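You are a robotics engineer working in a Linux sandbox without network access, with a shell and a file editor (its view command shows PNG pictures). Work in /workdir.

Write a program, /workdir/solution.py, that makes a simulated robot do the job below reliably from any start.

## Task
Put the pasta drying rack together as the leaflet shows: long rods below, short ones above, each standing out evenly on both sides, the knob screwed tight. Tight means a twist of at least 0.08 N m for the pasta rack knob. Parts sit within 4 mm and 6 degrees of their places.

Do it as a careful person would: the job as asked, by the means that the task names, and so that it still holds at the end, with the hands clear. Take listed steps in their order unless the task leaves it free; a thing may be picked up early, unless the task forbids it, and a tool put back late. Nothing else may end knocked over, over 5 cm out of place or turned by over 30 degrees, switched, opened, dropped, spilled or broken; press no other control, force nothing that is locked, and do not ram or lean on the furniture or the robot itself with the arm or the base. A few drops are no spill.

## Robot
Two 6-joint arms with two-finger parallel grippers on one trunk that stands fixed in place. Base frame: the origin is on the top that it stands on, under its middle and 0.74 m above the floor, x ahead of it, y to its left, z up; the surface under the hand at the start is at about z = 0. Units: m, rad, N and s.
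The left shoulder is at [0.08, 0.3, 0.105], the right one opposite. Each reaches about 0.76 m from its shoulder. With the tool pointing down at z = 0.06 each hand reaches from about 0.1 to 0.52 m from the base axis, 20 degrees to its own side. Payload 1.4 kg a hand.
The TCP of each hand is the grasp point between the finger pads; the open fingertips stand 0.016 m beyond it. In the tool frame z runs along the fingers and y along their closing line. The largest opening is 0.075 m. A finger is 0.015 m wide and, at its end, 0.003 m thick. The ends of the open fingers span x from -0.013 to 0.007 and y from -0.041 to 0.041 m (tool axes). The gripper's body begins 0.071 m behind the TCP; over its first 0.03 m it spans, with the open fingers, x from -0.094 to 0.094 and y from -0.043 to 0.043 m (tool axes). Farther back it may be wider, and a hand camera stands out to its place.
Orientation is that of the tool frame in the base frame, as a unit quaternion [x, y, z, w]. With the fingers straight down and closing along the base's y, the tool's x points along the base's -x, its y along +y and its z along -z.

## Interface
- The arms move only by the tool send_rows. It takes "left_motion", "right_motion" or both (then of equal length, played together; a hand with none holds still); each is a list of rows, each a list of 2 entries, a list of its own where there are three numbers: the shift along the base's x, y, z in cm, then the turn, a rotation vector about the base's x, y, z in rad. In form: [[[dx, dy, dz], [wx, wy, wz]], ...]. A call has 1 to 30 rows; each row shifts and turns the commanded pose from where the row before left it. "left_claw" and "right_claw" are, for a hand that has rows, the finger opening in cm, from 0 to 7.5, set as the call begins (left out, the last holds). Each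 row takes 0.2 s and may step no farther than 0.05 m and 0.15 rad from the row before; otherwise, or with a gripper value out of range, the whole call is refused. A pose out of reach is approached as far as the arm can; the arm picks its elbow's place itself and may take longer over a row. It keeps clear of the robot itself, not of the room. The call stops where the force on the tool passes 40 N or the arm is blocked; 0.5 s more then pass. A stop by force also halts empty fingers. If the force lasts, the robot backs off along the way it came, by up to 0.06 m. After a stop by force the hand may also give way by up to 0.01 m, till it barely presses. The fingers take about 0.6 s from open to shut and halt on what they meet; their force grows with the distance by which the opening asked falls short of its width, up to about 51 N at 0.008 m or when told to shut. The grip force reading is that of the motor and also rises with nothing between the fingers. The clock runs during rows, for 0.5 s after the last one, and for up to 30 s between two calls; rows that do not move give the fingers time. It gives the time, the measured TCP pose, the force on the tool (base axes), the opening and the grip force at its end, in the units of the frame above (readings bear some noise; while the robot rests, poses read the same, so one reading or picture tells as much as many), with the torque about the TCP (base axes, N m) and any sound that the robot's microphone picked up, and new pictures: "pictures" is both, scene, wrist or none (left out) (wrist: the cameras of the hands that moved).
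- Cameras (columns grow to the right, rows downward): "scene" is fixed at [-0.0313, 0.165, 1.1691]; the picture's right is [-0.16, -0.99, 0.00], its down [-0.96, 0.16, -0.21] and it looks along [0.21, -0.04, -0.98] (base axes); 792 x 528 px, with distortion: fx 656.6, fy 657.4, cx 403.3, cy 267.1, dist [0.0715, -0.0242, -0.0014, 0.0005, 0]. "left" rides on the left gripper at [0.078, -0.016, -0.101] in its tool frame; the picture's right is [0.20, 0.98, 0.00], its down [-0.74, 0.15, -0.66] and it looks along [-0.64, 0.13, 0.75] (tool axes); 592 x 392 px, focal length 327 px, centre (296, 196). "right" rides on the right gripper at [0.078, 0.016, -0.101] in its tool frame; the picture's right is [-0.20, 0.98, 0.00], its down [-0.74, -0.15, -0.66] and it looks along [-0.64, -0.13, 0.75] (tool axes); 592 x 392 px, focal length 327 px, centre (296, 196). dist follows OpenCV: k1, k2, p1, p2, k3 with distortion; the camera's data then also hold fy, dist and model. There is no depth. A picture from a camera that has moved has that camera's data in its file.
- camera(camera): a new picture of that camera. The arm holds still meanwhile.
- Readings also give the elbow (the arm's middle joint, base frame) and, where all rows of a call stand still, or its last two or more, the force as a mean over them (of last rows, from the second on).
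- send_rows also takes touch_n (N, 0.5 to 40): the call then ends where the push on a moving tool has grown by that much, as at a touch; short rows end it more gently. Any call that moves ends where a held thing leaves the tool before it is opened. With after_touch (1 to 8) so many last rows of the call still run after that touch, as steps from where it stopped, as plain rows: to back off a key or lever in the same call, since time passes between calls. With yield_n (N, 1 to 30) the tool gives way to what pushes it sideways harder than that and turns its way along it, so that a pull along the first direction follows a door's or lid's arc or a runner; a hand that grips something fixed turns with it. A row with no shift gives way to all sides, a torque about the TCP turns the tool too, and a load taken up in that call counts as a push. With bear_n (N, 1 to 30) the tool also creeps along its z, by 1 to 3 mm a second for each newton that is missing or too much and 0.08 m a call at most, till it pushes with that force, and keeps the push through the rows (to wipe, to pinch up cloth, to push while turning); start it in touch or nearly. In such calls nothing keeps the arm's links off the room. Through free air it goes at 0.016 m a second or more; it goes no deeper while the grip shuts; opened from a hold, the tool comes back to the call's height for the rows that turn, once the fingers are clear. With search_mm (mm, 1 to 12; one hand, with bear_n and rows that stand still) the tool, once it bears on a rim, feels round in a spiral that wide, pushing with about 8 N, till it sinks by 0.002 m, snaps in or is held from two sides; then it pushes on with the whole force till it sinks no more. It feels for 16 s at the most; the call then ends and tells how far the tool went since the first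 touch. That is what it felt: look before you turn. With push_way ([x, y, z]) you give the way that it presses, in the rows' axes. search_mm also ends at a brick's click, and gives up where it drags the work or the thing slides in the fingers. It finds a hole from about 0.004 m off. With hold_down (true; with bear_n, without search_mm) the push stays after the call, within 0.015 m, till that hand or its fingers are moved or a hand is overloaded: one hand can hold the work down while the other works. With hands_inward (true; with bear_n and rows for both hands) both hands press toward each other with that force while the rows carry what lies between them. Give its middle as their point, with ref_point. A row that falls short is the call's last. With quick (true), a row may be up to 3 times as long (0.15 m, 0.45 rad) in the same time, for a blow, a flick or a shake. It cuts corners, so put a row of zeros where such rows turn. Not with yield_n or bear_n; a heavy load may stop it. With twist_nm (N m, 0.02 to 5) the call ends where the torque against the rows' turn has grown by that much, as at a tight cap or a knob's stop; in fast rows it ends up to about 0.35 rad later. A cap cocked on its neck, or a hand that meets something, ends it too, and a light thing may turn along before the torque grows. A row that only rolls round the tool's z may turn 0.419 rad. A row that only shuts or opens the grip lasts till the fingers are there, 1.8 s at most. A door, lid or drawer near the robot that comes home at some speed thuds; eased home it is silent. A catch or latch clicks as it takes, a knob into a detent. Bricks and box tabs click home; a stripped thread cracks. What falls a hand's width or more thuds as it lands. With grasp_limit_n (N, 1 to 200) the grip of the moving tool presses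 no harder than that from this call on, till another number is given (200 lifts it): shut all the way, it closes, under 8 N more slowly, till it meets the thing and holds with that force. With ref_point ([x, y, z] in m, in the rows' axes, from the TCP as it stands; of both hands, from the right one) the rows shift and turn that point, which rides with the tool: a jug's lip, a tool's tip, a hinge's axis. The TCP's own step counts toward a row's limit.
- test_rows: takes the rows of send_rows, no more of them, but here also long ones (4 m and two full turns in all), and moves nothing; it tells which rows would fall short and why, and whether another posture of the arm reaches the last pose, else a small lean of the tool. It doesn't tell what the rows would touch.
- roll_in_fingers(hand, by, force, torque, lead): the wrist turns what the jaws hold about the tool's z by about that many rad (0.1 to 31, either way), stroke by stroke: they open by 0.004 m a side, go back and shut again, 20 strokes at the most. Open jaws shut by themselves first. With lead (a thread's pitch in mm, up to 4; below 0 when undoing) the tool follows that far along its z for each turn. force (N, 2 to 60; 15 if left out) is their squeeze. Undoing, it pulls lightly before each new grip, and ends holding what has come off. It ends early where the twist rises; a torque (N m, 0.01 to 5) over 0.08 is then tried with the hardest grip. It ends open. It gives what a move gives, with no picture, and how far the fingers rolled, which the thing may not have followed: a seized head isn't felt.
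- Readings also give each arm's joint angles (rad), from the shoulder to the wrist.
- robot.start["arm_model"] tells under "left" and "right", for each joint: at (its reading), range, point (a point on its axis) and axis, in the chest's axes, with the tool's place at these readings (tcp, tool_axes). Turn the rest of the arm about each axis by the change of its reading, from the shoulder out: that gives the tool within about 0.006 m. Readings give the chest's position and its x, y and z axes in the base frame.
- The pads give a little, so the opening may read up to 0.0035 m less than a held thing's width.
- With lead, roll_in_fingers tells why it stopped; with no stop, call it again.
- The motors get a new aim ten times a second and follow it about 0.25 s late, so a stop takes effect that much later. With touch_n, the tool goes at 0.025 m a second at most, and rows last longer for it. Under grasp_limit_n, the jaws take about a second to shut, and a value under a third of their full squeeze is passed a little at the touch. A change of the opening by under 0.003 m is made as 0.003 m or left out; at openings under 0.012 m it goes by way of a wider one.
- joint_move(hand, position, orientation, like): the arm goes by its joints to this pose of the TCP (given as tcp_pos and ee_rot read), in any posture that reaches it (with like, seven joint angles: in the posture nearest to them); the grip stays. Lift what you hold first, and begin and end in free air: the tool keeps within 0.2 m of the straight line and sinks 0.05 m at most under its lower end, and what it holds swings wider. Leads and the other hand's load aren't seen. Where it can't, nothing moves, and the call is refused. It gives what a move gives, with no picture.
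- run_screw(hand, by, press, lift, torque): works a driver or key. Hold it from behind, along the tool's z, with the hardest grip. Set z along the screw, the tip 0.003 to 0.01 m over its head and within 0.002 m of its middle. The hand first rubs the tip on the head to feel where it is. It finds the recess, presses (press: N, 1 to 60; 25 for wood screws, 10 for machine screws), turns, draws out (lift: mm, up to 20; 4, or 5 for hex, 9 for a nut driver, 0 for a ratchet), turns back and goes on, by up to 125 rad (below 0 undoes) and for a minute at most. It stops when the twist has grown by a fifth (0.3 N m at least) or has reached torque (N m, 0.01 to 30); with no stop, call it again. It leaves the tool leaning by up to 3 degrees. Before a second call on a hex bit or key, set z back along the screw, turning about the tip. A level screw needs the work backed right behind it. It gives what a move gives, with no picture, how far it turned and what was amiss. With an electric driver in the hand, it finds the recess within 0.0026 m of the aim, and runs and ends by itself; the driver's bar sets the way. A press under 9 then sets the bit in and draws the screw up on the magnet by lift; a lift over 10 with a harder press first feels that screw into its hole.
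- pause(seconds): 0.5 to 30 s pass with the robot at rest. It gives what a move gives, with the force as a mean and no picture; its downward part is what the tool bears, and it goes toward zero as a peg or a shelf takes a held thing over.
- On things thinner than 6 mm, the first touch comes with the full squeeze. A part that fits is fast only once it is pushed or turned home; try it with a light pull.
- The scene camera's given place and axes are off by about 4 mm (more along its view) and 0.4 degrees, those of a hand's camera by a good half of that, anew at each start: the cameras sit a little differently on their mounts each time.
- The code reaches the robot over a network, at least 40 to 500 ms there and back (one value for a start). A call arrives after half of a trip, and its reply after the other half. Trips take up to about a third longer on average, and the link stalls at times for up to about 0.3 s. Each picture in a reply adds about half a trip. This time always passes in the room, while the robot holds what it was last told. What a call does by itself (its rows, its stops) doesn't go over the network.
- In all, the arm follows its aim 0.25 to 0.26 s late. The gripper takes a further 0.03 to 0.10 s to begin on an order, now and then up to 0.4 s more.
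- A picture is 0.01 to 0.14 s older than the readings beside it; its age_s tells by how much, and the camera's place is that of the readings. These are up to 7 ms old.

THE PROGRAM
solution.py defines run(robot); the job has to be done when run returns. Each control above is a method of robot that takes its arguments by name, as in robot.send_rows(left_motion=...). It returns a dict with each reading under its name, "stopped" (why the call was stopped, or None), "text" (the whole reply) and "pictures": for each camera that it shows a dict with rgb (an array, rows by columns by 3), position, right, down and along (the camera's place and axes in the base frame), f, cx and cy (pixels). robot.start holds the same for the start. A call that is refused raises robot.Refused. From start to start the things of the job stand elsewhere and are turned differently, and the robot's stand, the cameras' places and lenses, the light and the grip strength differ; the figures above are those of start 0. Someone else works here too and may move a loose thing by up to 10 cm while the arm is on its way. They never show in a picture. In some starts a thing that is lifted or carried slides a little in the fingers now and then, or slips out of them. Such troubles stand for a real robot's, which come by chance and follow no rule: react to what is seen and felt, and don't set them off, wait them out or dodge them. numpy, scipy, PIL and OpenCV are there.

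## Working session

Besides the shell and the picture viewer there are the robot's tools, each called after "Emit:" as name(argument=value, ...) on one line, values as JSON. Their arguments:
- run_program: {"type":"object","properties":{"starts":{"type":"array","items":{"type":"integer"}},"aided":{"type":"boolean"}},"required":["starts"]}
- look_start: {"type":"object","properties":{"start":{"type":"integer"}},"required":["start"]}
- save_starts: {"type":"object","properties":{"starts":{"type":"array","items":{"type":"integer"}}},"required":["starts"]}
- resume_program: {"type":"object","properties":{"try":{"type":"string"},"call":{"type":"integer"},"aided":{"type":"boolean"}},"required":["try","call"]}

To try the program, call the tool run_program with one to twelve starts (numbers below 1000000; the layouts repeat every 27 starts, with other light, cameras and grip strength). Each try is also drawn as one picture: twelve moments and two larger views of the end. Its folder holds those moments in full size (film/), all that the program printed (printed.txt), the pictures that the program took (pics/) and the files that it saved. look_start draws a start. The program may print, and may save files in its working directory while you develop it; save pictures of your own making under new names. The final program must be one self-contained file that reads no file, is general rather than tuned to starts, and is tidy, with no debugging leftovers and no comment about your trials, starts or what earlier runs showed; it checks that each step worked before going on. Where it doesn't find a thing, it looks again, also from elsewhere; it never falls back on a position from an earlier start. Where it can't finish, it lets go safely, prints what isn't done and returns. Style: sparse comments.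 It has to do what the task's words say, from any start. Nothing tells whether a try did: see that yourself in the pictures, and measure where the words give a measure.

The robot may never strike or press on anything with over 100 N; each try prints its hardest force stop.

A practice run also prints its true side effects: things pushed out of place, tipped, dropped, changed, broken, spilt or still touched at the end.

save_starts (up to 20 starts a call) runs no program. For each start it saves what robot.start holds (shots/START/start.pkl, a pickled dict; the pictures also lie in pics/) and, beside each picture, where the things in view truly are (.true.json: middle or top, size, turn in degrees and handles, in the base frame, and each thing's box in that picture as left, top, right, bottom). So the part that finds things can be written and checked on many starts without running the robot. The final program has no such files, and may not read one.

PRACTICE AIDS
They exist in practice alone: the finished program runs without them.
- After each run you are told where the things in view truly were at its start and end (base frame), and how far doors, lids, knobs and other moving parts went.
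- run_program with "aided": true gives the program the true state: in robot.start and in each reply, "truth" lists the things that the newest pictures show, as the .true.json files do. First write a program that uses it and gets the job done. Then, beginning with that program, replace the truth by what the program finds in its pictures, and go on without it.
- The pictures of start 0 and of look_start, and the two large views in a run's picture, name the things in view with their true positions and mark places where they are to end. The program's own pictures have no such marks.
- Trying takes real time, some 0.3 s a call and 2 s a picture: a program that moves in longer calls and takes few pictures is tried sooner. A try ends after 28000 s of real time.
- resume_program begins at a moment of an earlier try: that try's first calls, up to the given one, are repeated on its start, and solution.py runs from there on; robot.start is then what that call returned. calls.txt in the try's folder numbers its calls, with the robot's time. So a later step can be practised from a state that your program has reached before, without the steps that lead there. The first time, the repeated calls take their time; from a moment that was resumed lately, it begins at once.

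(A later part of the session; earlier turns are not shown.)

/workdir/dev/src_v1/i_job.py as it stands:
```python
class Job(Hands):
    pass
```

```bash
cd /workdir && cat dev/src/h_hands.py dev/src/i_job.py
```

```text
# ---------------------------------------------------------------- handling the parts

Plan = namedtuple('Plan', 'score arm hold symmetry way')
NO_PLAN = Plan(0, None, None, None, None)
RUN_UP, LIFT = 0.055, 0.06


def lowering(T):
    return slide(Z, np.array([LIFT, 0.002])) @ T


class Planner(Bench):
    """Chooses arms and holds, and what to move first where none will do."""

    def reach(self, arm, shape, holds, stages, touch=None):
        """For each hold, the ease of its worst stage under the best of the shape's symmetries, and that symmetry.

        A stage is a pose of the part, how far the hand stands back from it, and the obstacles.
        With things that it may touch, the part counts as a load.
        """
        G = shape.symmetries[:, None] @ holds
        hands = np.array([T @ G @ slide(Z, -back) for T, back, _ in stages])
        load = place_balls(inverse(G), NO_BALLS if touch is None else shape.balls)
        how = dict(opening=shape.jaws[0], touch=touch or (), strangers=place_balls(shift(shoulder(-arm.side)), ARM_COLUMN))
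        ease = arm.room(hands).min(0)
        for hand, (_, _, obstacles) in zip(hands, stages):
            able = ease > 0
            ease[able] = np.minimum(ease[able], self.ease(arm, hand[able], obstacles, load[able], **how))
        return ease.max(0), shape.symmetries[ease.argmax(0)]

    def plan_carry(self, thing, T, ways, rack_move=np.eye(4), rough=False):
        """The best way to pick the thing up at T and lead it along one of the ways."""
        shape, obstacles, plans = thing.shape, self.obstacles(thing, rack_move=rack_move), [NO_PLAN]
        worth = (1 - shape.costs) * np.where(shape.firm, 1, 0.5 * rough)
        holds, worth = shape.holds[worth > 0], worth[worth > 0]
        for arm in self.arms:
            pick, first = self.reach(arm, shape, holds, [(T, 0, obstacles), (T, RUN_UP, obstacles), (lowering(T)[0], 0, obstacles)])
            able = np.flatnonzero(pick > 0)
            for way in ways if len(able) else ():
                lead, last = self.reach(arm, shape, holds[able], [(rack_move @ W, 0, obstacles) for W in way], self.rack)
                scores = np.minimum(1.3 * pick[able], lead) * worth[able]
                i = scores.argmax()
                plans.append(Plan(scores[i], arm, holds[able[i]], first[able[i]], way @ last[i]))
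        return max(plans, key=lambda plan: plan.score)

    def plan_guide(self, thing, way, whole_rack=False):
        """The best way to take hold of a part of the rack and guide it along a way."""
        shape, plans = thing.shape, [NO_PLAN]
        stages = [(T, 0, self.obstacles(thing, rack_move=T @ inverse(way[0]) if whole_rack else np.eye(4)))
                  for T in way[np.linspace(0, len(way) - 1, 5).astype(int)]]
        for arm in self.arms:
            ease, first = self.reach(arm, shape, shape.holds, stages + [(thing.pose, RUN_UP, stages[0][2])])
            scores = ease * (1 - shape.costs) * shape.firm
            i = scores.argmax()
            plans.append(Plan(scores[i], arm, shape.holds[i], first[i], way @ first[i]))
        return max(plans, key=lambda plan: plan.score)

    def elbow_room(self, balls, *without):
        """The least gap from the balls to the robot's fixed parts and to the things."""
        fixed = np.vstack([MAST] + [arm.balls()[ARM_END - 2:] for arm in self.arms])
        gaps = [thing.shape.distance(carry(inverse(T), balls[..., :3])) - balls[..., 3] for thing, T in self.obstacles(*without).items()]
        return np.min(gaps + [ball_gaps(balls, fixed)], (0, -1))

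    def rack_fits(self, T):
        """Whether a whole rack could turn on the spot with its foot at T."""
        sweep = np.c_[lathe([(LONG / 2, 0.085), (LONG / 2, 0.125)], 32), np.full(64, ROD_RADIUS)]
        return self.elbow_room(place_balls(T, sweep), *self.rack) > 0.015

    def rack_moves(self):
        """Shifts and turns of the rack on the table, the smaller ones mostly first."""
        steps = lattice(np.arange(-3, 5) * 0.03, np.arange(-3, 4) * 0.03, np.arange(-3, 4) * 25 * DEG)
        ends = shift(steps * [1, 1, 0]) @ self.foot.pose @ turn(Z, steps[:, 2])
        rim = np.c_[ring(FOOT_RADIUS - 0.01, 0.015, 40), np.full(40, 0.01)]
        gaps = [self.elbow_room(place_balls(shift(steps * [s, s, 0]) @ self.foot.pose, rim), *self.rack) for s in (0, 0.3, 0.6, 1)]
        free = (np.min(gaps, 0) > np.minimum(gaps[0] - 0.001, 0.015)) & self.rack_fits(ends)
        efforts = (12 * norm(steps[:, :2], axis=1) + 0.5 * abs(steps[:, 2])) * self.dice.uniform(1, 2.5, len(steps))
        return [ends[i] @ inverse(self.foot.pose) for i in np.argsort(efforts) if free[i] and efforts[i]]

    def free_spots(self, thing, count):
        shape, n = thing.shape, 3000
        spots = (shift(self.dice.uniform((0.1, -0.4, 0), (0.55, 0.4, 0), (n, 3))) @ turn(Z, self.dice.uniform(0, 2 * np.pi, n))
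                 @ self.dice.choice(shape.restings, n))
        return spots[self.elbow_room(place_balls(spots, shape.balls), thing) > 0.03][:count]

    def plan_change(self, thing, ways, least):
        """A move of the rack, or else of the thing, after which a carry would score over least: handle and plan."""
        handle, moves, spots = self.rack[:2][-1], [np.eye(4), *self.rack_moves()], [thing.pose, *self.free_spots(thing, 300)]

        @cache
        def drag(i):
            return self.plan_guide(handle, line(handle.pose, moves[i] @ handle.pose), True)

        @cache
        def relay(j):
            return self.plan_carry(thing, thing.pose, [lowering(spots[j])], rough=True)

        def options():
            yield from ((i, 0) for i in range(1, len(moves))[:130])
            within_reach = list(itertools.islice((j for j in range(1, len(spots)) if relay(j).score > 0.03), 40))
            yield from ((0, j) for j in within_reach if handle is not self.foot or self.rack_fits(self.foot.pose))
            yield from zip(range(1, len(moves)), within_reach * 4)

        best = least, None, NO_PLAN
        for tried, (i, j) in enumerate(options()):
            score = self.plan_carry(thing, spots[j], ways, moves[i]).score
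            if score > best[0] and j:
                score = min(score, 3 * relay(j).score)
            if score > best[0] and i:
                score = min(score, 3 * drag(i).score)
            if score > best[0]:
                best = (score, handle, drag(i)) if i else (score, thing, relay(j))
            if best[1] and best[0] > max(0.55 - tried / 400, 0.3):
                break
        return best[1:]


class Hands(Planner):
    """Taking hold of parts, showing them to the cameras and letting them go."""

    def take(self, thing, plan):
        arm, (wide, tight) = plan.arm, thing.shape.jaws
        thing.displace(plan.symmetry)
        for rider in self.things:
            if rider.parent is thing:
                rider.local = inverse(plan.symmetry) @ rider.local

        def hand(back):
            return thing.pose @ plan.hold @ slide(Z, -back)

        self.reserve(arm, [hand(0), hand(RUN_UP), *(plan.way @ plan.hold if thing in self.rack else lowering(hand(0)))])
        self.move(arm, arm.posture(hand(RUN_UP)), opening=OPEN)
        for back, opening in ((0.028, OPEN), (0, wide)):
            view = self.picture(arm)
            if not (self.track_rack(view) if thing in self.rack else self.track(view, thing)):
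                raise Setback(f'the {thing.name} is not where it was seen')
            arm.busy = True
            if not back:
                arm.set_jaws(opening)
            arm.glide(hand(back), 0.3)
            if back:
                arm.settle(hand(back), 0.0015, arm.pose[:3, 2])
        arm.set_jaws(tight)
        if not tight and abs(arm.opening - thing.shape.width) > 0.005:
            raise Setback(f'the hand missed the {thing.name}')

    def lift(self, thing, plan):
        arm = plan.arm
        self.take(thing, plan)
        thing.attach(arm, spread(1.5, 1.5))
        arm.held = thing
        arm.glide(slide(Z, LIFT) @ arm.pose, 0.4)
        thing.loosen(spread(1, 1.5))
        self.track(self.picture(arm), thing)

    def release(self, arm, onto=None):
        """Opens the hand and draws it back the freest way."""
        thing, arm.held = arm.held, None
        if thing:
            thing.attach(onto, spread(2, 2))
        in_socket = self.foot.shape.distance(carry(inverse(self.foot.pose) @ arm.pose, 0.012 * EZ)) == 0
        arm.set_jaws(0 if in_socket else min(arm.opening + 0.028, OPEN))
        leans = np.array([0, 20, -20, 40, -40, 60, -60][:1 if in_socket else 7]) * DEG
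        hands = arm.pose @ shift(np.array([0.015, 0.03, 0.045])[:, None, None] * -turn(Y, leans)[:, :3, 2])
        ease = np.minimum.accumulate(self.ease(arm, hands, self.obstacles(), touch=(), strangers=self.other(arm).balls()))
        merit = ease - 0.2 * abs(leans) + [[0], [0.3], [0.6]] - 9 * (np.minimum.accumulate(arm.room(hands)) < -0.3)
        arm.busy, arm.claim = False, NO_BALLS
        if merit.max() > -5:
            arm.glide(np.concatenate(hands)[merit.argmax()], 0.4)

    def lay_down(self, arm, spot):
        thing = arm.held
        self.reserve(arm, arm.holding(lowering(spot)))
        self.move(arm, arm.posture(arm.holding(lowering(spot)[0])))
        self.track(self.picture(arm), thing)
        arm.glide(arm.holding(slide(Z, -0.002) @ spot), 0.3)
        self.release(arm)
        self.unsure.add(thing)

    def guide(self, thing, plan, press=0):
        """Takes hold of a part of the rack, moves it as the plan's way does and lets go."""
        change, arm = inverse(plan.way[0]) @ plan.way, plan.arm
        self.take(thing, plan)
        arm.follow(thing.pose @ change @ inverse(thing.seen_from(arm)), 0.3, press=press)
        if thing is self.rack[:2][-1] and not press:
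            end = thing.pose @ change[-1] @ self.foot.seen_from(thing)
            self.foot.put(shift(end[:3, 3] * [1, 1, 0]) @ turn(Z, bearing(end[:3, 0])), spread([6, 6, 0.2], [0.05, 0.05, 6]))
            self.unsure.add(self.foot)
        else:
            thing.displace(change[-1])
        self.release(arm)

    def fetch(self, thing, base, ways):
        """Lifts the thing in a hold that can lead it along one of the ways on the base; gives the arm and that way."""
        for changes_left in range(4, -1, -1):
            self.locate(self.foot)
            self.locate(thing)
            plan = self.plan_carry(thing, thing.pose, base.pose @ ways)
            score = plan.score * (base is not self.foot or self.rack_fits(self.foot.pose))
            if score > 0.25 or not changes_left:
                break
            handle, change = self.plan_change(thing, base.pose @ ways, 1.5 * score)
            if handle is thing:
                self.lift(thing, change)
                self.lay_down(change.arm, change.way[-1])
            elif handle:
                self.guide(handle, change)
            else:
                break
        if not plan.score:
            raise Setback(f'no hand can bring the {thing.name} to its place')
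        way = inverse(base.pose) @ plan.way
        self.lift(thing, plan)
        return plan.arm, way


# ---------------------------------------------------------------- the job

class Joint:
    """A held part that goes along its z (sense +1 or -1) into its place on a base; depth 0 is where they first meet."""

    def __init__(self, arm, base, mouth, sense, tip):
        self.arm, self.thing, self.base, self.mouth, self.sense, self.tip = arm, arm.held, base, mouth, sense, tip * EZ

    @property
    def onward(self):
        return self.sense * (self.base.pose @ self.mouth)[:3, 2]

    def hand(self, depth, change=np.eye(4)):
        return self.arm.holding(self.base.pose @ self.mouth @ slide(Z, self.sense * depth) @ change)

    def progress(self):
        """How deep the part's tip is, and how far off the line."""
        off = carry(inverse(self.mouth) @ self.thing.seen_from(self.base), self.tip) - self.tip
        return self.sense * off[2], norm(off[:2])

    def settle(self, depth, within):
        self.arm.settle(self.hand(depth), within, self.onward, carry(self.thing.seen_from(self.arm), self.tip))


class Job(Hands):
    def glance(self, joint, view):
        """Fits the held part and the rack to the view; tells whether both sides of the joint showed."""
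        seen = self.track(view, joint.thing, *self.rack)
        return joint.thing in seen and joint.base in seen

    def present(self, joint, stroke, slant, within):
        """Lines the held part up just short of its place, as seen from unlike sides."""
        arm, thing, sights, good = joint.arm, joint.thing, [], 0
        self.reserve(arm, joint.hand(np.linspace(-0.025, stroke, 6)))
        self.move(arm, arm.posture(joint.hand(-0.025)))
        thing.loosen(spread(0.5, 1))
        self.glance(joint, self.picture(arm))
        for _ in range(6):
            mouth = carry(joint.base.pose @ joint.mouth, joint.tip)
            points = np.vstack([mouth - np.outer([0.004, 0.008, 0.015, 0.025, 0.04, 0.07], joint.onward),
                                mouth + lattice([-0.015, 0.015], [-0.015, 0.015], [-0.02, 0.02])[::2], mouth + on_axis(-0.04, 0.04)])
            if self.glance(joint, self.look_round(points, -joint.onward, slant, sights)):
                good += 1
                joint.settle(-0.007, 0.002)
                if good > 1 and thing.doubt_from(joint.base, joint.tip)[:2].max() < within + 0.0004:
                    self.glance(joint, self.picture(self.other(arm)))
                    self.glance(joint, self.picture(arm))
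                    return joint.settle(-0.004, within)
            elif len(sights) > good + 2:
                break
        raise Setback(f'the {thing.name} cannot be seen at its place')

    def enter(self, joint, stroke, slant):
        """Lowers the held part until it has found its way in, feeling round where it catches."""
        arm, round_trip = joint.arm, np.linspace(0, 4 * np.pi, 40)
        for _ in range(3):
            self.present(joint, stroke, slant, 0.0005)
            arm.glide(joint.hand(0.007), 0.08)
            for radius in (0.0015, 0.003, None):
                if joint.progress()[0] > 0.003:
                    joint.thing.loosen(spread(1, 1))
                    self.glance(joint, self.picture(self.other(arm)))
                    depth, off = joint.progress()
                    if depth > 0.003 and off < 0.003:
                        return
                if radius:
                    wiggle = shift(radius * np.c_[np.cos(round_trip), np.sin(round_trip), 0 * round_trip])
                    arm.follow(joint.hand(0.009, wiggle @ turn(Z, 10 * radius * np.sin(2.5 * round_trip))), 0.06)
                    arm.glide(joint.hand(0.009), 0.06)
            arm.glide(joint.hand(-0.025), 0.3)
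        raise Setback(f'the {joint.thing.name} does not go in')

    def leave(self, joint, place, doubt):
        """Lets go of a part that is in its joint, and takes it to be near its place on the base."""
        self.rack.append(joint.thing)
        joint.arm.held = None
        self.foot.loosen(spread([1.5, 1.5, 0], [0, 0, 1.5]))
        joint.thing.put(joint.base.pose @ place, doubt, joint.base)
        self.release(joint.arm)

    def measure(self, thing, points, axis, slant):
        """Looks at a part of the rack until its place along its own axis is sure; one that does not show is loose."""
        sights, good = [], 0
        thing.loosen(spread([0, 0, 3], 0))
        while len(sights) < good + 3:
            match = self.track_rack(self.look_round(carry(thing.pose, points), axis, slant, sights, (0.16, 0.5))).get(thing)
            good += bool(match and match.ends() > 0.65)
            if good > 3 or good > 1 and thing.doubt_from(thing.parent)[2] < 0.0007:
                return
        self.rack.remove(thing)
        thing.attach(None, spread(0, 0))
        raise Setback(f'the {thing.name} is not in its place')

    def fit_post(self):
        post, foot, seat = self.post, self.foot, slide(Z, FOOT_HEIGHT)
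        self.at_hand = post
        if post not in self.rack:
            arm, way = self.fetch(post, foot, seat @ slide(Z, np.array([[0.045, 0.02, 0]])))
            joint = Joint(arm, foot, way[-1] @ slide(Z, TENON_LENGTH), -1, -TENON_LENGTH)
            self.enter(joint, TENON_LENGTH, 0.5)
            try:
                arm.glide(joint.hand(TENON_LENGTH), 0.15, press=4)
                arm.glide(joint.hand(TENON_LENGTH), press=22)
            finally:
                self.leave(joint, way[-1], spread([0.3, 0.3, 0], 0.6))
        self.measure(post, lathe([(0.05, 0), (0.01, 0.06), (0.01, 0.15)], 6), EZ, 0.4)
        height = post.seen_from(foot)[2, 3] - FOOT_HEIGHT
        if height > 0.002:
            self.correct(post, -height, press=26)

    def correct(self, thing, by, press=0):
        """Slides a part of the rack along its axis; it then has to be measured again."""
        plan = self.plan_guide(thing, thing.pose @ slide(Z, np.linspace(0, by, 20)))
        if plan.score:
            self.guide(thing, plan, press)
        raise Setback(f'the {thing.name} was {abs(by) / MM:.0f} mm off its place')

    def fit_rod(self, level):
        post, hole = self.post, HOLES[level]
        if len(self.rack) < level + 3:
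            self.thread_rod(level)
        rod = self.at_hand = self.rack[level + 2]
        ends = on_axis(*np.array([-1.1, -1, -0.9, 0, 0.9, 1, 1.1]) * rod.shape.half)
        self.measure(rod, ends, rod.pose[:3, 2], 0)
        off = carry(post.seen_from(rod), hole[:3, 3])[2]
        if abs(off) > 0.0022:
            self.correct(rod, off)

    def thread_rod(self, level):
        post, shape = self.post, self.rods[level].shape
        stroke = shape.half + POST_FLAT
        ways = HOLES[level] @ turn(X, np.array([[0], [np.pi]])) @ slide(Z, np.linspace(-stroke - 0.025, 0, 5))
        self.locate(self.foot)
        loose = [rod for rod in self.rods if rod.shape is shape and rod not in self.rack]
        for rod in loose:
            self.locate(rod)
        rod = self.at_hand = max(loose, key=lambda rod: self.plan_carry(rod, rod.pose, post.pose @ ways).score + 20 * rod.pose[2, 3])
        arm, way = self.fetch(rod, post, ways)
        joint = Joint(arm, post, way[-1] @ slide(Z, -stroke), 1, shape.half)
        for _ in range(3):
            self.present(joint, stroke, 0.3, 0.0008)
            arm.glide(joint.hand(0.016), 0.08)
            if self.has_entered(joint):
                break
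            arm.glide(joint.hand(-0.025), 0.2)
            self.jolt(post)
        else:
            raise Setback(f'the {rod.name} does not go in')
        try:
            arm.glide(joint.hand(0.045), 0.1)
            aim = stroke - 0.001
            for _ in range(4):
                arm.glide(joint.hand(aim), 0.2)
                short = stroke - joint.progress()[0]
                if abs(short) < 0.001:
                    break
                aim += np.clip(short, -0.003, 0.003)
        finally:
            self.leave(joint, joint.mouth @ slide(Z, joint.progress()[0]), spread([0.4, 0.4, 0], 1))

    def has_entered(self, joint):
        """Whether the rod's tip is inside the post, rather than pushing it away."""
        before = self.belief.state
        self.foot.loosen(spread([5, 5, 1], 1.5))
        joint.thing.loosen(spread([1, 1, 3], 1))
        seen = [self.glance(joint, self.picture(arm)) for arm in (self.other(joint.arm), joint.arm)]
        depth, off = joint.progress()
        self.belief.state = before
        return any(seen) and depth > 0.008 and off < 0.003

    def fit_knob(self):
        knob = self.at_hand = self.knob
        if knob not in self.rack:
            self.start_knob()
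        self.measure(knob, lathe([(0.016, z) for z in (-0.06, -0.02, 0, 0.03)], 4), EZ, 0.2)
        plans = [self.plan_guide(knob, knob.pose @ turn(Z, np.linspace(half, -half, 31) * DEG)) for half in (60, 52, 45, 38, 30, 20)]
        plan = next((plan for plan in plans if plan.score > 0.2), plans[-1])
        if not plan.score:
            raise Setback('no hand can turn the knob')
        self.tighten(plan)

    def start_knob(self):
        """Sets the knob on the stud and turns it until the thread has taken it."""
        top = POST_LENGTH + STUD_LENGTH
        way = slide(Z, top - np.array([-0.025, THREAD_DEPTH, THREAD_DEPTH, THREAD_DEPTH])) @ turn(Z, np.array([0, 0, -30, -60]) * DEG)
        arm, way = self.fetch(self.knob, self.post, way[None])
        joint = Joint(arm, self.post, way[0] @ slide(Z, -0.025), -1, 0)
        self.enter(joint, THREAD_DEPTH, 0.1)
        try:
            hands = joint.hand(THREAD_DEPTH + 0.001, turn(Z, np.arange(0, -120, -3) * DEG))
            able = (self.ease(arm, hands, self.obstacles(), touch=self.rack) > 0.1) & (arm.room(hands @ slide(Z, -0.02)) > 0)
            hands = hands[:max(20, np.cumprod(able).sum())]
            self.reserve(arm, hands[::4])
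            arm.follow(hands, 0.4, press=2)
        finally:
            self.leave(joint, slide(Z, top - THREAD_DEPTH), spread([0.3, 0.3, 0], 1))

    def tighten(self, plan):
        """Turns the knob stroke by stroke. It is tight once it drags the rack round, pressed on the table as that is."""
        knob, arm = self.knob, plan.arm
        stroke = inverse(plan.way[len(plan.way) // 2]) @ plan.way @ plan.hold
        self.reserve(arm, plan.way[::3] @ plan.hold)
        self.park(self.other(arm), place_balls(self.foot.pose, np.array([[0, 0, z, LONG / 2] for z in (0.08, 0.16, 0.22)])))
        self.take(knob, plan)
        heading, dragged = turn(Z, bearing(knob.pose[:3, 0])), 0

        def hands():
            return shift(knob.pose[:3, 3]) @ heading @ stroke

        for count in range(int(9 * 2 * np.pi / gap(stroke[0], stroke[-1])[1])):
            before = self.foot.pose
            arm.follow(hands()[0 if count else len(stroke) // 2:], 0.9, press=3)
            arm.set_jaws(0.05)
            self.foot.loosen(spread([1, 1, 0], [0, 0, 1]))
            knob.loosen(spread([0, 0, 0.3], 0))
            if self.post not in self.track_rack(self.picture(arm)):
                raise Setback('the rack is not where it was seen')
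            turned = gap(before, self.foot.pose)[1]
            dragged = dragged + turned if turned > 5 * DEG else 0
            if dragged > 15 * DEG and knob.seen_from(self.post)[2, 3] < POST_LENGTH + 0.002:
                return self.release(arm)
            arm.follow(hands()[::-1], 1.2)
            arm.learn(hands()[0])
            arm.set_jaws(0)
        raise Setback('the knob does not get tight')

    def recover(self):
        """Frees the hands after a setback, and doubts what they were working on."""
        self.unsure |= {self.foot, self.at_hand} - {None, *self.rack[1:]}
        for arm in self.arms:
            thing, arm.held = arm.held, None
            if thing:
                arm.set_jaws(0)
                arm.held = thing
            if arm.lost_hold():
                thing.attach(None, spread(10, 3))
                arm.held, arm.busy, arm.claim = None, False, NO_BALLS
            elif thing:
                self.lay_aside(arm)
            elif arm.busy:
                self.release(arm)

    def lay_aside(self, arm):
        thing, obstacles = arm.held, self.obstacles()
        self.jolt(thing)
        self.track(self.picture(arm), thing)
        spots = np.concatenate(self.free_spots(thing, 200)[:, None] @ thing.shape.symmetries)
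        ease = np.minimum(*(self.ease(arm, arm.holding(slide(Z, height) @ spots), obstacles, touch=()) for height in (LIFT, 0.008)))
        self.lay_down(arm, spots[ease.argmax()])

    def stand_clear(self):
        for arm in self.arms:
            self.park(arm)

    def attempt(self, step, *arguments, tries=8):
        for left in range(tries - 1, -1, -1):
            try:
                if left < tries - 1 or any(arm.busy for arm in self.arms):
                    self.recover()
                return step(*arguments)
            except Setback as setback:
                if not left:
                    raise
                print(f'{setback}; trying again')


def run(robot):
    job, levels = Job(robot), range(len(HOLES))
    steps = [('finding the parts', job.survey), ('the post', job.fit_post),
             *((f'rod {level + 1}', job.fit_rod, level) for level in levels), ('the knob', job.fit_knob),
             *((f'the last check of rod {level + 1}', job.fit_rod, level) for level in levels)]
    try:
        while steps:
            job.attempt(*steps[0][1:])
            del steps[0]
    except Setback as setback:
        print(f"Not done ({setback}): {', '.join(name for name, *_ in steps)}.")
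    try:
        job.attempt(job.stand_clear)
    except Setback as setback:
        print(f'The hands are not clear: {setback}.')
```

```bash
cd /workdir && cat dev/x10.py dev/harness.py dev/lib.py dev/mk.sh dev/sb.sh dev/at.py dev/show.py dev/sub.py; ls dev; ls runs | tail -30; df -h . | tail -1; nproc
```

```text
def brief():
    return ' '.join(f"{t['name'].split()[-1] if 'rod' not in t['name'] else t['name'][0]+'rod'}({t['centre'][0]*1e3:.0f},{t['centre'][1]*1e3:.0f},{t['centre'][2]*1e3:.0f} y{t['yaw']:.0f} t{t['tilt']:.0f})" for t in _G['truth'] or [] if 'rest' not in t['name'] and 'leaf' not in t['name'] and ('rod' not in t['name'] or abs(t['centre'][2] - 0.018) > 0.0015))
def _wrap(cls, name, pre=None, post=None):
    f = getattr(cls, name)
    def g(s, *a, **k):
        if pre: log(name, pre(s, *a, **k))
        r = f(s, *a, **k)
        if post: log(name, 'done', post(s, r, *a, **k))
        return r
    setattr(cls, name, g)
def _trace():
    P = lambda p: f'{p.arm.name} {p.score:.2f} hold {pp(p.hold)}'
    _wrap(Hands, 'lift', lambda s, t, p: f'{t.name} {P(p)}', lambda s, r, t, p: f'{pp(inverse(t.seen_from(p.arm)))} w {p.arm.opening*1e3:.1f}')
    _wrap(Hands, 'guide', lambda s, t, p, press=0: f'{t.name} {P(p)} by {pp(inverse(p.way[0]) @ p.way[-1])}')
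    _wrap(Hands, 'lay_down', lambda s, a, T: f'{a.name} {pp(T)}')
    _wrap(Hands, 'release', lambda s, a, onto=None: a.name)
    _wrap(Cell, 'park', lambda s, a, *_: a.name)
    _wrap(Bench, 'search', lambda s, t, **k: t.name)
    _wrap(Bench, 'study', lambda s, t: t.name, lambda s, r, t: f'{r} {pp(t.pose)}')
    pr = lambda j: f'progress {np.round(np.array(j.progress()) * 1e3, 1)} doubt {np.round(j.thing.doubt_from(j.base, j.tip) * 1e3, 2)}'
    _wrap(Job, 'glance', None, lambda s, r, j, v: f'{r} {pr(j)}')
    _wrap(Joint, 'settle', None, lambda j, r, *a: pr(j))
    _wrap(Job, 'present', lambda s, j, *a: j.thing.name)
    _wrap(Job, 'has_entered', lambda s, j: pr(j), lambda s, r, j: r)
    _wrap(Job, 'leave', lambda s, j, *a: pr(j))
    _wrap(Job, 'recover', lambda s: '')
    _wrap(Job, 'measure', lambda s, t, *a: t.name, lambda s, r, t, *a: f'{pp(t.seen_from(t.parent))} foot {pp(s.foot.pose)}\n      TRUTH {brief()}')
    _init = Setback.__init__
    def init(s, *a): _init(s, *a); log('SETBACK', *a, '@', '/'.join(f.name for f in _tb.extract_stack()[-7:-1] if f.name != 'g'), '\n      TRUTH', brief())
    Setback.__init__ = init
    _attempt = Job.attempt
    def attempt(s, step, *a, **k):
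        t0 = _time.process_time(); r = _attempt(s, step, *a, **{**k, 'tries': TRIES}); checkpoint(s, step.__name__ + ''.join(map(str, a)) + 'b' * (s.knob in s.rack and bool(a))); return r
    Job.attempt = attempt
_run = run
TRIES = 4
def run(robot):
    _instrument(); _trace()
    try: _run(_Rec(robot))
    except Exception: log(_tb.format_exc()); print(_tb.format_exc()[-600:])


# ================================================================ DEV HARNESS
import pickle as _pk, time as _time, os as _os, traceback as _tb
np.set_printoptions(precision=4, suppress=True, linewidth=200)
class _Pick(_pk.Pickler):
    def persistent_id(s, o):
        if isinstance(o, _Rec): return 'ROBOT'
        if isinstance(o, type) and globals().get(o.__name__) is o and o.__module__ == Thing.__module__: return o.__name__
class _Unpick(_pk.Unpickler):
    def persistent_load(s, n): return _G.get('robot') if n == 'ROBOT' else globals()[n]
def _save(name, o):
    with open(name, 'wb') as f: _Pick(f, 2).dump(o)
def _load(name): return _Unpick(open(name, 'rb')).load()
_G = dict(n=0, pic=0, t=0, truth=None)
class _Rec:
    def __init__(s, r): s.r = r; s.start = r.start; s.Refused = r.Refused; _G['robot'] = s; _G['truth'] = r.start.get('truth')
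    def __getattr__(s, name):
        def f(**k):
            o = getattr(s.r, name)(**k); _G['n'] += 1; _G['t'] = o.get('time_s', _G['t']); _G['last'] = o
            if o.get('truth'): _G['truth'] = o['truth']
            odd = {a: b for a, b in o.items() if b is not None and a not in ('text', 'truth', 'pictures', 'time_s') and not a.startswith(('left_', 'right_', 'chest')) and 'joints allow' not in a}
            if odd and name != 'camera': log('  !!', odd)
            return o
        return f
def log(*a):
    with open('log.txt', 'a') as f: print(f"[{_G['n']} {_G['t']:.0f}s]", *a, file=f)
def overlay(view, matches, sc=2):
    im = cv2.resize(np.clip(view.rgb, 0, 255).astype(np.uint8)[:, :, ::-1], None, fx=sc, fy=sc, interpolation=cv2.INTER_CUBIC)
    for m in matches:
        uv = view.project(carry(m.thing.pose, m.points))[0]; r = m.misfit()[0]
        for u, ok in zip(uv, m.found & (abs(r) < 1.2)):
            cv2.circle(im, tuple(int(c) for c in np.round(((u.clip(-999, 9999) + 0.5) * sc - 0.5) * 8)), 8 if sc > 1 else 4, (0, 255, 0) if ok else (255, 0, 255), -1, cv2.LINE_AA, 3)
    return im
def _instrument():
    global fit
    _fit, _picture = fit, Cell.picture
    def picture(self, arm=None):
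        v = _picture(self, arm); _G['pic'] += 1; v.id = _G['pic']; v.fits = 0
        _os.makedirs('dbg', exist_ok=True); _save(f'dbg/{v.id:03d}.pkl', (self, v.camera, _G['last']))
        cv2.imwrite(f'dbg/{v.id:03d}.jpg', overlay(v, [], 1)); return v
    def fit2(view, things, others, *a, **k):
        before = [inverse(view.camera.pose) @ t.pose for t in things]
        ms, s = _fit(view, things, others, *a, **k); view.fits += 1
        log(f'   fit {view.id}.{view.fits} {view.camera.name} surprise {s:.0f}', ' | '.join(f"{m.thing.name} n{len(m.kind)} {m.share(OUTLINE):.2f}/{m.ends() if isinstance(m.thing.shape, Rod) else m.share(HOLE_RIM):.2f} d{gap(b, inverse(view.pose) @ m.thing.pose)[0] * 1e3:.1f}" for m, b in zip(ms, before)))
        cv2.imwrite(f'dbg/{view.id:03d}.jpg' if view.fits == 1 else f'dbg/{view.id:03d}_{view.fits}.jpg', overlay(view, ms)); return ms, s
    fit, Cell.picture = fit2, picture
def checkpoint(job, name):
    _save(f"ck_{name}.pkl", job); log('CHECKPOINT', name)
def truth(name):
    return [(t['centre'], t['yaw'], t['tilt']) for t in _G['truth'] or [] if t['name'].endswith(name)]
def restore(robot, path):
    _instrument(); _Rec(robot); b = _load('/workdir/runs/' + path + '.pkl'); b = b[0] if isinstance(b, tuple) else b; b.__class__ = Job
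    for a in b.arms: a.note(robot.start)
    return b
def pp(T): return np.round(np.r_[T[:3, 3] * 1e3, spin_of(T) / DEG], 1)
def trace_settle():
    _send = Arm.send
    def send(s, aims, *a, **k):
        before = s.read.copy(); r = _send(s, aims, *a, **k)
        log('      send', s.name[0], len(aims), 'lead', np.round((joints_for(s.side, aims[-2]) - before) * 1e3, 1), 'rest', np.round((joints_for(s.side, aims[-1]) - before) * 1e3, 1), 'went', np.round((s.read - before) * 1e3, 1)); return r
    Arm.send = send
import glob,pickle,sys,os,json,time
os.environ['OPENBLAS_NUM_THREADS']='1'
for f in sorted(glob.glob('/workdir/dev/src/*.py'))+['/workdir/dev/harness.py']: exec(compile(open(f).read(),f,'exec'))
log=print
def grid(ims,cols,out='/workdir/dev/v.png'):
    ims=list(ims)
    while len(ims)%cols: ims.append(np.zeros_like(ims[0]))
    cv2.imwrite(out,np.vstack([np.hstack(ims[i:i+cols]) for i in range(0,len(ims),cols)]))
def moment(run,i):
    job,cam,o=_load(f'{run}/dbg/{i:03d}.pkl'); arm=cam.parent
    return job,View(o['pictures'][cam.name],cam,job.arms),o
class Fake:
    def __init__(s,n): s.start=pickle.load(open(f'/workdir/shots/{n}/start.pkl','rb'))
def old_view(b,run,i):
    """replays picture i of an old run into bench b"""
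    job,cam,o=_load(f'{run}/dbg/{i:03d}.pkl')
    for a,c in zip(b.arms,job.arms): a.take_reading(c.read); a.trail=c.trail; a.terms=a.error_terms(a.read,a.trail); a.opening=c.opening
    arm={a.name:a for a in b.arms}.get(cam.name)
    return View(o['pictures'][cam.name],arm.camera if arm else b.scene_camera,b.arms),o
def truths(s):
    th={}
    for f in glob.glob(f'/workdir/shots/{s}/pics/*.true.json'):
        for t in json.load(open(f))['things']: th[(t['name'],tuple(t['centre']))]=t
    if s==3: th[1]=dict(name='leaflet',centre=[0.651,0.392,0],yaw=-94)
    if s==26: th[1]=dict(name='leaflet',centre=[0.66,0.40,0],yaw=-90)
    return list(th.values())
def layout(s,cls=None):
    """a job with everything at its true place"""
    b=(cls or Job)(Fake(s)); th=truths(s); g=lambda n:[t for t in th if t['name'].endswith(n)]
    P=lambda t,d=0:shift(np.array(t['centre'])*[1,1,0])@turn(Z,(t['yaw']+d)*DEG); z=spread(1,0.3)
    b.foot.put(P(g('foot')[0]),z); b.knob.put(P(g('knob')[0]),z); b.post.put(P(g('post')[0],41)@b.post.shape.restings[0],z)
    b.leaflet.put(P(g('leaflet')[0],90)@slide(X,-0.0965),z)
    for rest,rods,n in zip(b.rests,(b.rods[:4],b.rods[4:]),('long drying rod','short drying rod')):
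        rest.put(P(sorted(g(n),key=lambda t:t['centre'][0])[1]),z)
        for rod,T in zip(rods,rest.pose@rest.shape.seats): rod.put(T,z,rest)
    b.widen_bounds()
    for a in b.arms: a.take_reading(PARKS[0].copy())
    return b
def zoom(v,p,half=40,sc=7,things=(),pts=()):
    c=v.project(np.array(p))[0]; M=np.array([[sc,0,sc*(half-c[0])],[0,sc,sc*(half-c[1])]])
    im=cv2.warpAffine(v.rgb.clip(0,255).astype(np.uint8)[:,:,::-1],M,(2*half*sc,)*2,flags=cv2.INTER_CUBIC)
    U=[contour(v,t,[t])[1] for t in things]+([v.project(np.array(pts))[0]] if len(pts) else [])
    for uv in U:
        for u in uv: cv2.circle(im,tuple(int(x) for x in (M@np.r_[u,1]).clip(-1e4,1e4)),1,(0,255,0),-1)
    return im
def assemble(b,n=7):
    z=spread(1,0.3); b.post.put(b.foot.pose@slide(Z,FOOT_HEIGHT),z,b.foot)
    for rod,H in list(zip(b.rods,HOLES))[:n]: rod.put(b.post.pose@H,z,b.post)
def plan_view(b,extra=(),sc=520):
    """top and side sketch of a job's belief"""
    ims=[]
    for view in (0,1):
        im=np.full((520 if view==0 else 330,760,3),255,np.uint8)
        P=(lambda p:(int(380-p[1]*sc),int(400-p[0]*sc))) if view==0 else (lambda p:(int(380-p[1]*sc),int(320-p[2]*sc)))
        for t in b.things:
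            if t.known:
                for s in t.shape.solids: cv2.polylines(im,[cv2.convexHull(np.array([P(p) for p in carry(t.pose,s)]))],True,(0,90,160),1)
        for balls,c in [(MAST,(0,0,0))]+[(a.balls(load=a.load()),c) for a,c in zip(b.arms,((200,0,0),(0,150,0)))]+[(e,(0,0,255)) for e in extra]:
            for q in balls: cv2.circle(im,P(q),int(q[3]*sc),c,1)
        ims.append(im)
    return np.vstack(ims)
#!/bin/bash
cd /workdir; cat dev/src/*.py dev/harness.py $1 > solution.py; python -m pyflakes solution.py 2>/dev/null | grep -v "_time\|_tb\|redefinition" ; python -c "import solution"
#!/bin/bash
for d in runs/$1_*; do echo "${d#runs/$1_start}: $(grep -h "SETBACK" $d/log.txt | grep -v "off its place" | sed 's/SETBACK the //; s/ @ attempt\// @/; s/stopped: stopped in row [0-9]* ([a-z]* hand)//; s/; the commanded pose is now the measured one//; s/ [0-9]*s\]/]/; s/\/drive\/send//' | cut -c1-130 | tr '\n' ' ')"; done
exec(open('/workdir/dev/lib.py').read())
import re
def pic_at(run,call):
    """number of the first picture taken at or after the call"""
    n=0
    for l in open(f'runs/{run}/calls.txt'):
        m=re.match(r'\s*(\d+)',l)
        if m and 'camera' in l:
            n+=1
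            if int(m[1])>=call: return n
    return n
import sys,cv2,numpy as np
# show.py run cols scale ids...
run,cols,sc=sys.argv[1],int(sys.argv[2]),float(sys.argv[3]); ims=[]
for i in sys.argv[4:]:
    r=run
    if ':' in i: r,i=i.split(':'); r=run+r
    a=i.split('.'); im=cv2.imread(f'runs/{r}/dbg/{int(a[0]):03d}'+('_'+a[1] if len(a)>1 and a[1]!='1' else '')+'.jpg')
    im=cv2.resize(im,(int(592*sc),int(392*sc)),interpolation=cv2.INTER_AREA); cv2.putText(im,r[4:]+' '+i,(4,16),0,0.5,(0,255,255),1); ims.append(im)
while len(ims)%cols: ims.append(np.zeros_like(ims[0]))
cv2.imwrite('dev/v.png',np.vstack([np.hstack(ims[i:i+cols]) for i in range(0,len(ims),cols)]))
def sub(f,a,b):
    import glob
    f=f if '/' in f else glob.glob(f'/workdir/dev/src/{f}_*.py')[0]
    s=open(f).read(); assert s.count(a)==1,(f,s.count(a),a); open(f,'w').write(s.replace(a,b))
at.py
base0.py
dry.py
errfit.py
errfit2.py
footfeat.py
harness.py
lib.py
m0.png
m1.png
m2.png
m3.png
m4.png
meas.pkl
mk.sh
mont.py
ov.py
sb.sh
show.py
src
src_v0
src_v1
sub.py
survey.py
t1.py
t10.py
t11.py
t12.py
t13.py
t14.py
t15.py
t16.py
t17.py
t18.py
t19.py
t2.py
t20.py
t21.py
t22.py
t23.py
t24.py
t25.py
t26.py
t27.py
t28.py
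t3.py
t4.py
t5.py
t6.py
t7.py
t8.py
t9.py
v.png
viewlog.py
x1.py
x10.py
x2.py
x3.py
x4.py
x5.py
x6.py
x7.py
x8.py
x9.py
015_start18
016_start18
017_start18
018_start18
019_start18
020_start18
021_start18
022_start18
023_start18
024_start14
024_start18
024_start2
024_start6
025_start18
026_start0
026_start13
026_start2
026_start7
027_start0
027_start1
027_start12
027_start14
027_start18
027_start2
027_start22
027_start23
027_start26
027_start3
027_start7
027_start8
/dev/vda        252G  9.0G   73G  11% /
2
```

```bash
cd /workdir && for d in runs/00* runs/01* runs/02[0-5]*; do rm -rf $d/pics $d/film; done; du -sh runs | tail -1; grep -n "present\|glance\|SETBACK\|fit 15[0-9]" runs/027_start7/log.txt | tail -90 | cut -c1-220 | head -60; python dev/show.py 027_start 3 0.8 7:153 7:154 7:155 18:132 18:133 18:134 1:163 1:164 1:165
```

```text
7.0G	runs
474:[287 676s] present long rod
478:[290 684s] glance done False progress [-27.1   2.2] doubt [4.53 1.21 1.73]
481:[292 690s] glance done True progress [-27.5   1.8] doubt [0.94 0.79 0.85]
486:[295 699s] glance done True progress [-7.1  1.1] doubt [0.53 0.63 0.74]
491:[296 699s] glance done True progress [-7.1  1.1] doubt [0.52 0.62 0.63]
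496:[297 699s] glance done False progress [-8.8  1.2] doubt [0.64 0.6  1.09]
502:[302 712s] glance done True progress [17.2  0.9] doubt [1.84 2.23 3.07]
506:[303 712s] glance done False progress [15.1  1.1] doubt [1.12 1.05 1.35]
531:[323 761s] present short rod
535:[325 765s] glance done False progress [-25.7   1.9] doubt [3.81 1.19 2.03]
538:[327 769s] glance done True progress [-25.1   3.9] doubt [0.37 1.05 0.45]
543:[331 780s] glance done True progress [-5.9  0.5] doubt [0.4  0.45 0.69]
548:[332 780s] glance done True progress [-5.9  0.5] doubt [0.4  0.43 0.68]
552:[333 780s] glance done False progress [-6.3  0.4] doubt [0.42 0.62 0.71]
559:[336 788s] glance done True progress [15.5  0.9] doubt [1.59 1.64 3.1 ]
563:[337 788s] glance done False progress [15.2  1.3] doubt [0.77 0.68 3.08]
588:[356 836s] present short rod
593:[359 847s] glance done False progress [-25.    3.6] doubt [3.37 1.18 1.78]
596:[361 853s] glance done True progress [-25.3   2.4] doubt [0.78 0.84 0.38]
600:[364 859s] glance done True progress [-7.4  1. ] doubt [0.56 0.87 0.34]
604:[365 859s] glance done True progress [-7.4  1.1] doubt [0.55 0.86 0.3 ]
608:[366 859s] glance done False progress [-6.8  1.4] doubt [0.55 0.84 0.35]
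614:[371 872s] glance done True progress [15.4  1.8] doubt [1.24 2.03 3.09]
618:[372 872s] glance done False progress [16.2  0.6] doubt [0.56 0.79 3.06]
642:[390 916s] present short rod
647:[392 922s] glance done True progress [-24.7   9.3] doubt [2.07 1.07 1.55]
651:[394 929s] glance done True progress [-24.9  11. ] doubt [0.13 0.32 0.26]
655:[397 936s] glance done True progress [-8.9  1.5] doubt [0.22 0.69 0.26]
659:[398 936s] glance done True progress [-8.8  1.6] doubt [0.2  0.68 0.22]
662:[399 936s] glance done True progress [-9.8  0.9] doubt [0.21 0.22 0.23]
668:[403 946s] glance done True progress [13.2  0.7] doubt [0.64 2.24 3.06]
671:[404 946s] glance done True progress [13.1  1.5] doubt [0.42 0.42 0.83]
815:[421 1000s]    fit 150.1 right surprise 2 knob n71 0.97/0.00 d0.8
816:[421 1000s]    fit 150.2 right surprise 2 knob n71 0.97/0.00 d0.8
817:[423 1003s]    fit 151.1 right surprise 0 knob n79 0.92/0.00 d0.2
818:[423 1003s]    fit 151.2 right surprise 0 knob n79 0.92/0.00 d0.2
819:[428 1012s]    fit 152.1 right surprise 2 knob n67 0.88/0.00 d2.3
820:[428 1012s]    fit 152.2 right surprise 2 knob n67 0.87/0.00 d2.2
822:[428 1012s] present knob
824:[431 1020s]    fit 153.1 right surprise 11 knob n32 1.00/0.00 d0.3 | post n30 0.56/0.00 d2.0 | short rod n14 0.79/0.79 d1.3 | short rod n54 0.85/0.93 d1.2
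825:[431 1020s]    fit 153.2 right surprise 11 knob n32 1.00/0.00 d0.3 | post n30 0.56/0.00 d2.0 | short rod n14 0.79/0.79 d1.3 | short rod n54 0.85/0.93 d1.2
826:[431 1020s]    fit 153.3 right surprise 5 knob n32 1.00/0.00 d0.3 | post n29 0.88/0.00 d2.5 | short rod n14 0.71/0.43 d2.6 | short rod n55 0.82/1.00 d2.6
827:[431 1020s] glance done True progress [-25.8   2.4] doubt [1.32 0.24 0.45]
828:[433 1026s]    fit 154.1 left surprise 40 knob n13 0.79/0.00 d0.8 | post n73 0.77/0.00 d4.0 | long rod n9 0.64/1.00 d3.8 | short rod n28 0.89/0.00 d3.4 | short rod n67 1.00/0.17 d3.3 | short rod n122 0.98/1.00 d3.0
829:[433 1026s]    fit 154.2 left surprise 40 knob n13 0.79/0.00 d0.8 | post n73 0.77/0.00 d4.0 | long rod n9 0.64/1.00 d3.8 | short rod n28 0.89/0.00 d3.4 | short rod n67 1.00/0.17 d3.3 | short rod n122 0.98/1.00 d3.0
830:[433 1026s]    fit 154.3 left surprise 31 knob n14 0.71/0.00 d1.3 | post n79 0.19/0.07 d14.8 | long rod n12 0.00/0.00 d14.8 | short rod n32 0.06/0.00 d14.9 | short rod n79 0.58/0.17 d14.9 | short rod n123 0.41/0.35 d
831:[433 1026s] glance done True progress [-27.6   2.5] doubt [1.11 0.31 0.3 ]
833:[436 1032s]    fit 155.1 left surprise 9 post n11 0.36/0.00 d2.8 | short rod n70 0.97/1.00 d1.5 | short rod n61 0.95/0.88 d1.5
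834:[436 1032s]    fit 155.2 left surprise 9 post n11 0.36/0.00 d2.8 | short rod n70 0.97/1.00 d1.5 | short rod n61 0.95/0.88 d1.5
835:[436 1032s]    fit 155.3 left surprise 3 post n11 0.36/0.00 d2.6 | short rod n70 0.97/1.00 d1.7 | short rod n59 0.97/0.93 d1.6
836:[436 1032s]    fit 155.4 left surprise 9 short rod n70 0.97/1.00 d1.5 | short rod n61 0.95/0.82 d1.5
837:[436 1032s]    fit 155.5 left surprise 9 short rod n70 0.97/1.00 d1.5 | short rod n61 0.95/0.82 d1.5
838:[436 1032s] glance done False progress [-5.7  0.8] doubt [1.15 0.55 0.51]
839:[438 1038s]    fit 156.1 left surprise 49 post n95 0.83/0.00 d4.6 | long rod n42 0.50/0.56 d3.7 | long rod n39 0.95/0.33 d3.4 | long rod n55 0.80/0.00 d3.1 | short rod n46 0.89/0.17 d2.8 | short rod n64 1.00/0.42 d2.
840:[438 1038s]    fit 156.2 left surprise 49 post n95 0.83/0.00 d4.6 | long rod n42 0.50/0.56 d3.7 | long rod n39 0.95/0.33 d3.4 | long rod n55 0.80/0.00 d3.1 | short rod n46 0.89/0.17 d2.8 | short rod n64 1.00/0.42 d2.
841:[438 1038s]    fit 156.3 left surprise 36 post n95 0.78/0.00 d5.0 | long rod n43 0.56/0.56 d4.1 | long rod n39 0.87/0.33 d3.8 | long rod n55 0.84/0.00 d3.5 | short rod n45 0.96/0.17 d3.3 | short rod n66 0.98/0.50 d3.
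842:[438 1038s]    fit 156.4 left surprise 41 post n95 0.85/0.00 d4.4 | long rod n39 0.97/0.33 d3.3 | long rod n55 0.80/0.00 d3.0 | short rod n46 0.91/0.17 d2.7 | short rod n64 1.00/0.42 d2.4 | short rod n77 1.00/0.42 d2
843:[438 1038s]    fit 156.5 left surprise 41 post n95 0.85/0.00 d4.4 | long rod n39 0.97/0.33 d3.3 | long rod n55 0.80/0.00 d3.0 | short rod n46 0.91/0.17 d2.7 | short rod n64 1.00/0.42 d2.4 | short rod n77 1.00/0.42 d2
844:[438 1038s]    fit 156.6 left surprise 33 post n95 0.78/0.00 d4.8 | long rod n39 0.87/0.33 d3.6 | long rod n55 0.82/0.00 d3.4 | short rod n45 0.96/0.17 d3.1 | short rod n63 1.00/0.42 d2.9 | short rod n78 1.00/0.42 d2
845:[438 1038s] glance done False progress [-5.8  1.2] doubt [1.15 0.55 0.51]
```

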